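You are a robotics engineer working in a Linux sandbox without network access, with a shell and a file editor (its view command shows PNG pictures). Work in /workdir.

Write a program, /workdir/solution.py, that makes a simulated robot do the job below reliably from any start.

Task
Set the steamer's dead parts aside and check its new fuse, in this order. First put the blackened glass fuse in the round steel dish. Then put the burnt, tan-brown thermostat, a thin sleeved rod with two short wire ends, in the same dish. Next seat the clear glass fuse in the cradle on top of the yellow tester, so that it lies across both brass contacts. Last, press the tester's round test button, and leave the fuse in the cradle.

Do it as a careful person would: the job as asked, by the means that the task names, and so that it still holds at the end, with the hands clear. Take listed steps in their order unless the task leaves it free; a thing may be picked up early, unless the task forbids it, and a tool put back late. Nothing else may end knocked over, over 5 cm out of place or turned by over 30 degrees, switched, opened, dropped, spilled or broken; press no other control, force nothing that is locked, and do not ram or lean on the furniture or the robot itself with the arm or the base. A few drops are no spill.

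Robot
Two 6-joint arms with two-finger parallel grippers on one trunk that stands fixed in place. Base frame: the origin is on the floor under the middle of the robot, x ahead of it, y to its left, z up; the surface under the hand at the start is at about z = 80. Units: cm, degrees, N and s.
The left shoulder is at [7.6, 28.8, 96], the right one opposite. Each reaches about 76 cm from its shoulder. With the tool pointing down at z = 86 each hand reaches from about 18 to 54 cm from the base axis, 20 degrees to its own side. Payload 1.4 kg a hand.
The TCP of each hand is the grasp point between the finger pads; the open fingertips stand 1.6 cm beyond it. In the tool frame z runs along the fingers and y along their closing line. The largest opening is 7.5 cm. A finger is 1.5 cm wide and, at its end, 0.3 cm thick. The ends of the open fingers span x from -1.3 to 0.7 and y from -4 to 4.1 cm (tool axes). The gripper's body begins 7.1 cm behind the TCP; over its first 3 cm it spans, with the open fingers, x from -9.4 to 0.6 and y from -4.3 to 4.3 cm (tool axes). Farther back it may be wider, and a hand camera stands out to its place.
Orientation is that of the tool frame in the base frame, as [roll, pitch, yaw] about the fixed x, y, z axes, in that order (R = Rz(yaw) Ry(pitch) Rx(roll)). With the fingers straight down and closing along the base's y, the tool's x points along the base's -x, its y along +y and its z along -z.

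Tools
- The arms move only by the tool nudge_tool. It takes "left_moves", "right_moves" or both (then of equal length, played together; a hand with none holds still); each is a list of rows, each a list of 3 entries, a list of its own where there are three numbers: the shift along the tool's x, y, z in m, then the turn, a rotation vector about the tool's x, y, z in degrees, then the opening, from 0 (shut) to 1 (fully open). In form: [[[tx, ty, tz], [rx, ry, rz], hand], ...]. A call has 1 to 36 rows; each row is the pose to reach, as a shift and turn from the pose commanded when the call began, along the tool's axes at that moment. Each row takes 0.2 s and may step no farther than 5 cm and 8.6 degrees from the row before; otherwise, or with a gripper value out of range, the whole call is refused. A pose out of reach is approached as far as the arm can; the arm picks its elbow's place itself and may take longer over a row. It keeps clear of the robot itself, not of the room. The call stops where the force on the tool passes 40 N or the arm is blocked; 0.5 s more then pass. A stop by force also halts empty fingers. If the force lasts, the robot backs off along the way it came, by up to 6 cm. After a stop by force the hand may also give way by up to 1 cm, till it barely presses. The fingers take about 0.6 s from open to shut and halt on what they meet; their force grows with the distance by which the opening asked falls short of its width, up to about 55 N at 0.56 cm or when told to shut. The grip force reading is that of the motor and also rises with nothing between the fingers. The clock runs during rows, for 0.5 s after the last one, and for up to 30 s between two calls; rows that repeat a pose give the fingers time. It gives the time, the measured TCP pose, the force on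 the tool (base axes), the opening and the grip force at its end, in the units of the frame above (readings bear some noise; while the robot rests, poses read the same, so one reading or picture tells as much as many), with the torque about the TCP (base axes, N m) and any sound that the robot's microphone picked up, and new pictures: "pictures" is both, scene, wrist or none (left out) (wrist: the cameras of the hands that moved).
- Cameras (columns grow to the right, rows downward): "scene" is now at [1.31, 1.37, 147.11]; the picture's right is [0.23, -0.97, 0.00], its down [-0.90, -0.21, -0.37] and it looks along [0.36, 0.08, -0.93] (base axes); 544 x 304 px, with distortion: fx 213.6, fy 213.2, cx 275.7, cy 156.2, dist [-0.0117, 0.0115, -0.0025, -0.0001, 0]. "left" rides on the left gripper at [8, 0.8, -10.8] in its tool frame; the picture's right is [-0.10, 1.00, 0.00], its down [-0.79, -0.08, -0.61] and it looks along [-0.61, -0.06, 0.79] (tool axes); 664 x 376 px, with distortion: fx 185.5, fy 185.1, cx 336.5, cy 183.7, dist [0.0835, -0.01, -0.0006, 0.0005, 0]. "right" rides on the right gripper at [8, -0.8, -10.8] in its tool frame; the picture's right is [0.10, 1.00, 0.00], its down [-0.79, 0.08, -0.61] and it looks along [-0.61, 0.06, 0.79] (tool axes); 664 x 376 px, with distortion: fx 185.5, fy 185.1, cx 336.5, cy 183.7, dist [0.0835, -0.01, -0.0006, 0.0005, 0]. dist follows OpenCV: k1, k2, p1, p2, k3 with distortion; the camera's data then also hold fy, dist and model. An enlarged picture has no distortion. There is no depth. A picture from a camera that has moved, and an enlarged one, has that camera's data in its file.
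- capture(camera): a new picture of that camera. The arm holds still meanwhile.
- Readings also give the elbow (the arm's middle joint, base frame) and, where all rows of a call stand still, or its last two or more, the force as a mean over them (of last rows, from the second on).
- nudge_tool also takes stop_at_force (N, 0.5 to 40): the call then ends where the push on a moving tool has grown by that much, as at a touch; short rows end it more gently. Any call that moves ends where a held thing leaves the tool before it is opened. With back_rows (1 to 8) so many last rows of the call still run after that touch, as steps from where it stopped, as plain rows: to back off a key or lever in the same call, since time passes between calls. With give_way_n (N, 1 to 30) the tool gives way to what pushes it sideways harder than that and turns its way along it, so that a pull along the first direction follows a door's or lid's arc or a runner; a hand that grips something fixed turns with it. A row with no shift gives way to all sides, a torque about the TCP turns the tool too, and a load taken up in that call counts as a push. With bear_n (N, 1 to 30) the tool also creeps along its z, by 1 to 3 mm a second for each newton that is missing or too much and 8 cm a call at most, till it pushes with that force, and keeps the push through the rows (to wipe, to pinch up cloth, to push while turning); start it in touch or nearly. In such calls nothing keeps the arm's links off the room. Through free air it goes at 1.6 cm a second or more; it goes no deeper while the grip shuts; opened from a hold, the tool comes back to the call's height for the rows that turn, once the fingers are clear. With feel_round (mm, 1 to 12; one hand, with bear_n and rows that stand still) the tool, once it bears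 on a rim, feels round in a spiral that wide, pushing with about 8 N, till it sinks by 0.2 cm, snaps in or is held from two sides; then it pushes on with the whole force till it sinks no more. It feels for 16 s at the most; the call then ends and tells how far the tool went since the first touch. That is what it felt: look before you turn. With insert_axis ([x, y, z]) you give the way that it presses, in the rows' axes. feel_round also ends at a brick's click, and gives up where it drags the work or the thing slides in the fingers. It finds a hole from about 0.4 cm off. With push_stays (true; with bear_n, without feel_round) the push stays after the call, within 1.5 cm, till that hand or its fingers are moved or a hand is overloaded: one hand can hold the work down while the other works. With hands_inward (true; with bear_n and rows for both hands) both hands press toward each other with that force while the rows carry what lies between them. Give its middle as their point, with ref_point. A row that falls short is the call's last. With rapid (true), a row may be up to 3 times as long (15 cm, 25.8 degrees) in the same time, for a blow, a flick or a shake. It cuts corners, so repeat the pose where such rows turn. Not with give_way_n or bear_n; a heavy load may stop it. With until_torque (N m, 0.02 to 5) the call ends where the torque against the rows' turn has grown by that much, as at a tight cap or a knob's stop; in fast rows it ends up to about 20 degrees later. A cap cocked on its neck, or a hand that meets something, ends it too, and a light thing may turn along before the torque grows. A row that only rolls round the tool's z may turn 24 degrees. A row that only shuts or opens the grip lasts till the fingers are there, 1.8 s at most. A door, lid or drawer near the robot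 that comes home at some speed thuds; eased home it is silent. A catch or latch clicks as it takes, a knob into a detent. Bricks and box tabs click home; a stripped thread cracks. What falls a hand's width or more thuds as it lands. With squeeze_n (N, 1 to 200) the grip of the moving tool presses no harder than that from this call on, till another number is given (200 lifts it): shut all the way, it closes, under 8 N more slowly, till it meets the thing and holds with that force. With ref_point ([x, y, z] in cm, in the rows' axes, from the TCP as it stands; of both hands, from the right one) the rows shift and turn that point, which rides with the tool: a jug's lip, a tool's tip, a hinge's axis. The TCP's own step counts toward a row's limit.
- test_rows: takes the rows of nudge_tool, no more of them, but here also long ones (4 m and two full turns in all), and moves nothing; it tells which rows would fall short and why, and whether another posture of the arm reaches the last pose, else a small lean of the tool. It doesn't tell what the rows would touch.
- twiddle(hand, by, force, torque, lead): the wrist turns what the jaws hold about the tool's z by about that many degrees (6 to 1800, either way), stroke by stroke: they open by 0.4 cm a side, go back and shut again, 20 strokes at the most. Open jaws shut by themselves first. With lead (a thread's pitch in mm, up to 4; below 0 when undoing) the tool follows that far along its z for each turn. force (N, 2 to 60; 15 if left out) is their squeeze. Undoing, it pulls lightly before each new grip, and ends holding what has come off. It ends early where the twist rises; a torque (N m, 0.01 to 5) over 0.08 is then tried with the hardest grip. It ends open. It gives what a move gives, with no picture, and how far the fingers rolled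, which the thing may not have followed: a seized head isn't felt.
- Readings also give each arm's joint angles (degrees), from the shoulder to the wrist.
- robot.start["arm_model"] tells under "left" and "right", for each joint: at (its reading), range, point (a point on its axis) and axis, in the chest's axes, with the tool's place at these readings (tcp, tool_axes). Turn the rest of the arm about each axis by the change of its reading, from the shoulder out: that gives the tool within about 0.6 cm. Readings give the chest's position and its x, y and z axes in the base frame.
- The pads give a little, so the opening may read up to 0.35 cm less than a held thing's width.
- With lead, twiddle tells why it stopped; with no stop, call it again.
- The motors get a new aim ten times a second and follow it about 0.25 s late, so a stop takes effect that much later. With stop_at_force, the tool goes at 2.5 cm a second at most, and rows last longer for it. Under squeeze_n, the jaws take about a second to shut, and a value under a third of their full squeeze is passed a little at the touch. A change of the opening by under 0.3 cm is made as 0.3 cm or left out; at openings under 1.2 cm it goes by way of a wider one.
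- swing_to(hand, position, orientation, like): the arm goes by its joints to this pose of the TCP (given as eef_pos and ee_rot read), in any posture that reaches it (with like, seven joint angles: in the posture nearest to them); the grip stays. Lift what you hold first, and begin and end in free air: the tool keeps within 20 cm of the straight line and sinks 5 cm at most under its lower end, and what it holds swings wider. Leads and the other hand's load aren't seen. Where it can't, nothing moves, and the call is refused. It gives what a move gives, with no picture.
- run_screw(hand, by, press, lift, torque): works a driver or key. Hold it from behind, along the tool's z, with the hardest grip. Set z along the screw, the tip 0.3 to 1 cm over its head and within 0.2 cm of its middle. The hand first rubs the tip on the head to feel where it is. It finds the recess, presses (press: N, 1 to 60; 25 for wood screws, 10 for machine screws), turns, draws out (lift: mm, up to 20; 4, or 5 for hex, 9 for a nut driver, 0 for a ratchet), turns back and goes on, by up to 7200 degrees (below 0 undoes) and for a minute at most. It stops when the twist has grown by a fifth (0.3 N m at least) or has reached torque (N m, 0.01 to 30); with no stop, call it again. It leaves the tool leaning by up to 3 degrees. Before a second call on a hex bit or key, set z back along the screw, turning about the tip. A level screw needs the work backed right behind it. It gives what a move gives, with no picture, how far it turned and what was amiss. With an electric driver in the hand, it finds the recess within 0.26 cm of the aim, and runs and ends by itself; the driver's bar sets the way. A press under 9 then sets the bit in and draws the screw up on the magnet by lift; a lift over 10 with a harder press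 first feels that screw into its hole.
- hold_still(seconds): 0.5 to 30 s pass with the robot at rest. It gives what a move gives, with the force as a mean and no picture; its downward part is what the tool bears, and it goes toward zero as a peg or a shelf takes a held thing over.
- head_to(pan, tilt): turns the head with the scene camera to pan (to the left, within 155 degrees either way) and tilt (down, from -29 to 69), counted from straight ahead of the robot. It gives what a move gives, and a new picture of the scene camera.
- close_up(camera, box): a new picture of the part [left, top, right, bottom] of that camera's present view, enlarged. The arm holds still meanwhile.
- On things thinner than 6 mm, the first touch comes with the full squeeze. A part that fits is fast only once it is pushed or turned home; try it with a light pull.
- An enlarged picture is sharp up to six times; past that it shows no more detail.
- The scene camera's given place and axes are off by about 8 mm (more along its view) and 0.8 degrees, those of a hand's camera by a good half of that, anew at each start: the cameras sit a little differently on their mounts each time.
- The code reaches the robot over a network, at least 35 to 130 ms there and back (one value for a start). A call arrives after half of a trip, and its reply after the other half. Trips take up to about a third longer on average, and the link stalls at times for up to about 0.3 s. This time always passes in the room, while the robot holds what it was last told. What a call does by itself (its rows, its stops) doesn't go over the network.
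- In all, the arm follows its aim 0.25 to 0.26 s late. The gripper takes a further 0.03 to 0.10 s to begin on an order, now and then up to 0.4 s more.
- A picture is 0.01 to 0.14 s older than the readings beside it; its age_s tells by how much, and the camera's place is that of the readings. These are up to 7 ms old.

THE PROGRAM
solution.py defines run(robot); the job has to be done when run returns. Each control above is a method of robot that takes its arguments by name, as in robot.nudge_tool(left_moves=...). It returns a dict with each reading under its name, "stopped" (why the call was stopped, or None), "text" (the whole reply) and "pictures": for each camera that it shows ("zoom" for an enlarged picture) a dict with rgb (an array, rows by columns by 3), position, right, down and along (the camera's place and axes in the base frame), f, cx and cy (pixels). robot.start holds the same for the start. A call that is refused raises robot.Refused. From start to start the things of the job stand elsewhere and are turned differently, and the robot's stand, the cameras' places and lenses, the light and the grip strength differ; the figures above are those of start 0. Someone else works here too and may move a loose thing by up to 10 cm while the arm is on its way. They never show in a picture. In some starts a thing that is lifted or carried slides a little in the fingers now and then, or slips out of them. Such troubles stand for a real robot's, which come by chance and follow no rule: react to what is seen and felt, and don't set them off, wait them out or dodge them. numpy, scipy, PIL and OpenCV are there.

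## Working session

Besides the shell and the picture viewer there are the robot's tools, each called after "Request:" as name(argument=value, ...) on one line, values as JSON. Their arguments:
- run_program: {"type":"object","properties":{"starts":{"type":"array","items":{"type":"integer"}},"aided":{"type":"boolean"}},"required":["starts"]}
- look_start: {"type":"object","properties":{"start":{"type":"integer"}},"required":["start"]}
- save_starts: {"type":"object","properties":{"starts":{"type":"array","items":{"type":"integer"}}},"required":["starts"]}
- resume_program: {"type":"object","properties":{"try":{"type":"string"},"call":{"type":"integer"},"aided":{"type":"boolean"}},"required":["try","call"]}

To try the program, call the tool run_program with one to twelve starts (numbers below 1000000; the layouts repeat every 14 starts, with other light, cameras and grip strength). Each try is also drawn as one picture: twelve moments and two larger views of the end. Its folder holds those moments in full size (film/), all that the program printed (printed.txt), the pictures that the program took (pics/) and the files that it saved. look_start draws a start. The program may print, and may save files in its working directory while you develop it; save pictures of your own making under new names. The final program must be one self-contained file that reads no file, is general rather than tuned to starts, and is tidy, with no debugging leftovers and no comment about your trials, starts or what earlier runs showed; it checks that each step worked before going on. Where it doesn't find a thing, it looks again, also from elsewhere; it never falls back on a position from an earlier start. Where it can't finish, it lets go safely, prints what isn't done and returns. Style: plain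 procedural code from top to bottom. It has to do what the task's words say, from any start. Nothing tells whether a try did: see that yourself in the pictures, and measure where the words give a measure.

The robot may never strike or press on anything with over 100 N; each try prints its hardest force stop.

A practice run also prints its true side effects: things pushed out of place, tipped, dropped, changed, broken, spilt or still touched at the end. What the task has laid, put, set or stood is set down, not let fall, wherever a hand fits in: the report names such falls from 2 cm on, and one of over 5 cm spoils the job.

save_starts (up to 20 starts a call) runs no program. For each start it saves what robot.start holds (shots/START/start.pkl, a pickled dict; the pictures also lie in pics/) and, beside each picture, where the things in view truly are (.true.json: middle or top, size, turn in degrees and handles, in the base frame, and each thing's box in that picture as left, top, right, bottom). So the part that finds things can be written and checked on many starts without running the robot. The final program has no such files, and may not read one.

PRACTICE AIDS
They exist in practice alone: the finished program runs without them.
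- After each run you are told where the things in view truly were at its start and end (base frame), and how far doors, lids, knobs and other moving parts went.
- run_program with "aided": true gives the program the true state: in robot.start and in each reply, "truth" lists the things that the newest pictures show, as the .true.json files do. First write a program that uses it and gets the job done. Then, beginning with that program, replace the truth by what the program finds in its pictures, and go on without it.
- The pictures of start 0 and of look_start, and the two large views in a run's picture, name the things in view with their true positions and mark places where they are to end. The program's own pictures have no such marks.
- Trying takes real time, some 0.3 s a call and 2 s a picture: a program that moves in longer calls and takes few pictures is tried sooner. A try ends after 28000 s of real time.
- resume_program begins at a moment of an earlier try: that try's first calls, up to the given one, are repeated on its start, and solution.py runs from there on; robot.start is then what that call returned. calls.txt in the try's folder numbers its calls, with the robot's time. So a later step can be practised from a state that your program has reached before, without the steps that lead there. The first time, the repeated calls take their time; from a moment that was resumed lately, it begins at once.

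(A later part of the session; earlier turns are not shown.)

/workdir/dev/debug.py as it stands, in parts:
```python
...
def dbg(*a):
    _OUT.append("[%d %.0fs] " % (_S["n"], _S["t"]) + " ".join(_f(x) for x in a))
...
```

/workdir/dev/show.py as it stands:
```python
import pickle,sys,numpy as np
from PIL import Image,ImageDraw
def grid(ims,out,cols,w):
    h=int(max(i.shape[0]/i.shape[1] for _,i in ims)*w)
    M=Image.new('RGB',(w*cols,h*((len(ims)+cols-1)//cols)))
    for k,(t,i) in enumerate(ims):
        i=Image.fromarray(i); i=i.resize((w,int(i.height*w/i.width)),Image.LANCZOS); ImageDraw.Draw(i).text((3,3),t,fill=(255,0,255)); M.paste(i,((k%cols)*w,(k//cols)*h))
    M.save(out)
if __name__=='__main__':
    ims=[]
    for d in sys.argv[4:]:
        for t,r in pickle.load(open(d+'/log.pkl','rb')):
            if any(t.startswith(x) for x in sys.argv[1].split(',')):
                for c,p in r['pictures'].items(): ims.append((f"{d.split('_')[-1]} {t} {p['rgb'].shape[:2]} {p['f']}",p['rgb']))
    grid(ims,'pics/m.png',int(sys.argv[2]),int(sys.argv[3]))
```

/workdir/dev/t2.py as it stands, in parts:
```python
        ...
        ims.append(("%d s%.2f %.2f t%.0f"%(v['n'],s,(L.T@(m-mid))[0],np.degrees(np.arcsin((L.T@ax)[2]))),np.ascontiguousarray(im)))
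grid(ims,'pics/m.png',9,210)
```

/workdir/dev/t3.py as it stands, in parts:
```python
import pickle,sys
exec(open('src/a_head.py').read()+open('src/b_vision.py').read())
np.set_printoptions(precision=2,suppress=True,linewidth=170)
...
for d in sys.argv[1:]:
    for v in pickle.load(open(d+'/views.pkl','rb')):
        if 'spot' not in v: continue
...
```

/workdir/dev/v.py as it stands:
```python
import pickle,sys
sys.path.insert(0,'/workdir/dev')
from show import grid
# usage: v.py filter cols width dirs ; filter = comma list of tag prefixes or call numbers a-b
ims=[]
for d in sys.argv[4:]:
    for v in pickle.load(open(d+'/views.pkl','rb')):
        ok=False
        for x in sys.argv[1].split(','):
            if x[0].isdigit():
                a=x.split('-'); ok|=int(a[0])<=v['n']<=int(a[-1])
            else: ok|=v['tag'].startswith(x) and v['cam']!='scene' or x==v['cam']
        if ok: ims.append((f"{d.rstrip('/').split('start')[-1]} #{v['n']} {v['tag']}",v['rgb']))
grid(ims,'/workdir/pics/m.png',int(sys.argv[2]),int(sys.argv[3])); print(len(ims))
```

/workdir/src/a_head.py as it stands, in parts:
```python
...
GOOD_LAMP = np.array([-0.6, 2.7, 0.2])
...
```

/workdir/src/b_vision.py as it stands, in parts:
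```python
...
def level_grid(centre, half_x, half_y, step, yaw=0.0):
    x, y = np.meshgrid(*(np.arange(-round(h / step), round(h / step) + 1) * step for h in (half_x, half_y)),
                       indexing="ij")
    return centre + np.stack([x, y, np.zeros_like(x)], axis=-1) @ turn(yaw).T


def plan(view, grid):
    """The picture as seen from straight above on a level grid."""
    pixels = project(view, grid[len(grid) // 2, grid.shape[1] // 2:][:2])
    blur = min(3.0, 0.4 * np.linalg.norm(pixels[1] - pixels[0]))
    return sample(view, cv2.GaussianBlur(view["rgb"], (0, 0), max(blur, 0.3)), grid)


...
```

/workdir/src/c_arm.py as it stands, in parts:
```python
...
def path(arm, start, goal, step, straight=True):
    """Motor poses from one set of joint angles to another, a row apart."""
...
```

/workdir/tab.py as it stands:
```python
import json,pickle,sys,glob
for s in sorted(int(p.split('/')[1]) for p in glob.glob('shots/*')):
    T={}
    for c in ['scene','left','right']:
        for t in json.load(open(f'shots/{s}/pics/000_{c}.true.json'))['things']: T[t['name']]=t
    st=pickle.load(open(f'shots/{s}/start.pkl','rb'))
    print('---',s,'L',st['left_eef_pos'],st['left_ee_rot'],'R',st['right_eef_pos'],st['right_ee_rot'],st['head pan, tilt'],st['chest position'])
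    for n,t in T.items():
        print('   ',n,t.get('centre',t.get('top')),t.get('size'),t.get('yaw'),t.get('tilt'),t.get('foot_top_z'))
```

```bash
cd /workdir && cat > dev/t4.py <<'E'
import pickle,glob,sys
sys.path.insert(0,'dev'); from show import grid
exec(open('src/a_head.py').read()+open('src/b_vision.py').read().replace('dbg(','(lambda *a:0)('))
np.set_printoptions(precision=2,suppress=True,linewidth=170)
def lamp_core(view, lamp):
    red, green, blue = np.moveaxis(plan(view, level_grid(lamp, 0.7, 0.7, 0.025)), -1, 0)
    dome = ndimage.binary_opening(green > 1.3 * np.maximum(red, blue) + 4, np.ones((2, 2)))
    if dome.sum() < 20:
        return 0, dome, dome
    inside = np.zeros(dome.shape, np.uint8)
    cv2.fillConvexPoly(inside, cv2.convexHull(cv2.findNonZero(dome.astype(np.uint8))), 1)
    core = ndimage.binary_opening(green > 150, np.ones((11, 11)))
    return (core & (inside > 0)).sum(), dome, core
ims=[]
for d in sys.argv[1:]:
    L=pickle.load(open(d+'/views.pkl','rb'))
    last=None
    for v in L:
        v['rgb']=v['rgb'].astype(np.float32)
        if 'tester' in v: lamp=v['tester'][0]+v['tester'][1]@GOOD_LAMP; last=lamp
        if last is None or v['cam']=='scene' or v['tag'] not in('press','seat'): continue
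        n,dome,core=lamp_core(v,last)
        im=plan(v,level_grid(last,.7,.7,.025)); im2=im.copy(); im2[dome]=(0,255,0); im2[core]=(255,0,0)
        ims.append(("%s %d %d"%(d[-2:],v['n'],n),np.vstack([im,im2]).astype(np.uint8)))
grid(ims[:60],'pics/m.png',15,110)
E
python dev/t4.py runs/011_start{2,3,4,5,6,7,9} runs/010_start*
```

```text
(no output)
```

View /workdir/pics/m.png

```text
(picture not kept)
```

```bash
cd /workdir && cp -r src src_011 && grep -h "camera" runs/011_start*/debug.txt | cut -d']' -f2,3 | head -20; python tab.py 2>/dev/null | head -16 | cut -c1-200
```

```text
 camera left [-0.17  0.27 -0.23] -0.16
 camera right [ 0.14  0.08 -0.24] -0.04
 camera left [-0.08 -0.09  0.68] 0.39
 camera right [-0.04 -0.12  0.38] 0.25
 camera left [-0.03 -0.18  0.13] 0.20
 camera right [-0.35 -0.5   0.39] 0.33
 camera left [-0.06 -0.29 -0.15] -0.09
 camera right [0.14 0.15 0.33] 0.03
 camera left [-0.37  0.29 -0.16] -0.00
 camera right [-0.53 -0.6   0.86] -0.23
 camera left [0.36 0.14 0.4 ] 0.26
 camera right [ 0.41  0.14 -0.1 ] -0.58
 camera left [ 0.21  0.11 -0.67] -0.39
 camera right [ 0.4   0.02 -0.41] -0.20
 camera left [ 0.81  0.63 -0.59] 0.68
 camera right [ 0.31 -0.02 -0.75] 0.15
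--- 0 L [24.6, 12.11, 103.28] [179.9, 0.4, 179.8] R [39.8, -29.99, 88.44] [-179.6, 0.2, -179.6] [13.1, 68.1] [-0.01, -0.0, 96.01]
    blackened fuse [43.9, 0.8, 80.3] [3.2, 0.6, 0.6] 142.0 0 [80.0, 80.6]
    steel parts dish [33.9, -15.9, 82.1] [15.0, 14.6, 4.2] 12.0 0 [80.0, 84.2]
    burnt thermostat [31.9, -2.0, 80.4] [0.7, 0.7, 6.2] -90.0 90 [80.0, 80.7]
    glass fuse [44.5, 21.4, 80.3] [3.2, 0.6, 0.6] 3.0 0 [80.0, 80.6]
    fuse cradle [44.5, 10.0, 83.2] [3.8, 1.2] -90.0 None None
    fuse test button [38.4, 10.0, 83.1] None None None None
    pliers [60.9, -36.8, 80.8] [17.3, 4.0, 1.6] -15.0 1 [79.8, 81.7]
    insulation offcut [60.0, -20.0, 80.2] [0.3, 0.3, 1.6] 30.0 90 [80.0, 80.3]
    fuse tester [42.0, 10.0, 81.8] [11.0, 13.0, 3.7] -90.0 0 [80.0, 83.7]
    steam nozzle [69.5, -10.0, 87.0] None None None None
    insulating tape [71.5, -46.0, 80.9] [6.2, 6.2, 1.9] -20.0 0 [80.0, 81.9]
    heat knob [59.5, 12.6, 88.9] None None None None
    steamer power switch [59.2, 18.1, 88.4] None None None None
--- 1 L [30.54, 29.98, 103.3] [179.7, 0.0, 179.4] R [24.2, -47.5, 103.23] [-179.7, 0.2, 179.6] [4.1, 55.6] [0.0, -0.01, 96.0]
    blackened fuse [40.0, -12.5, 80.3] [3.2, 0.6, 0.6] 137.0 0 [80.0, 80.6]
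```

```bash
cd /workdir && python dev/v.py 1-16 3 600 runs/011_start8
```

```text
11
```

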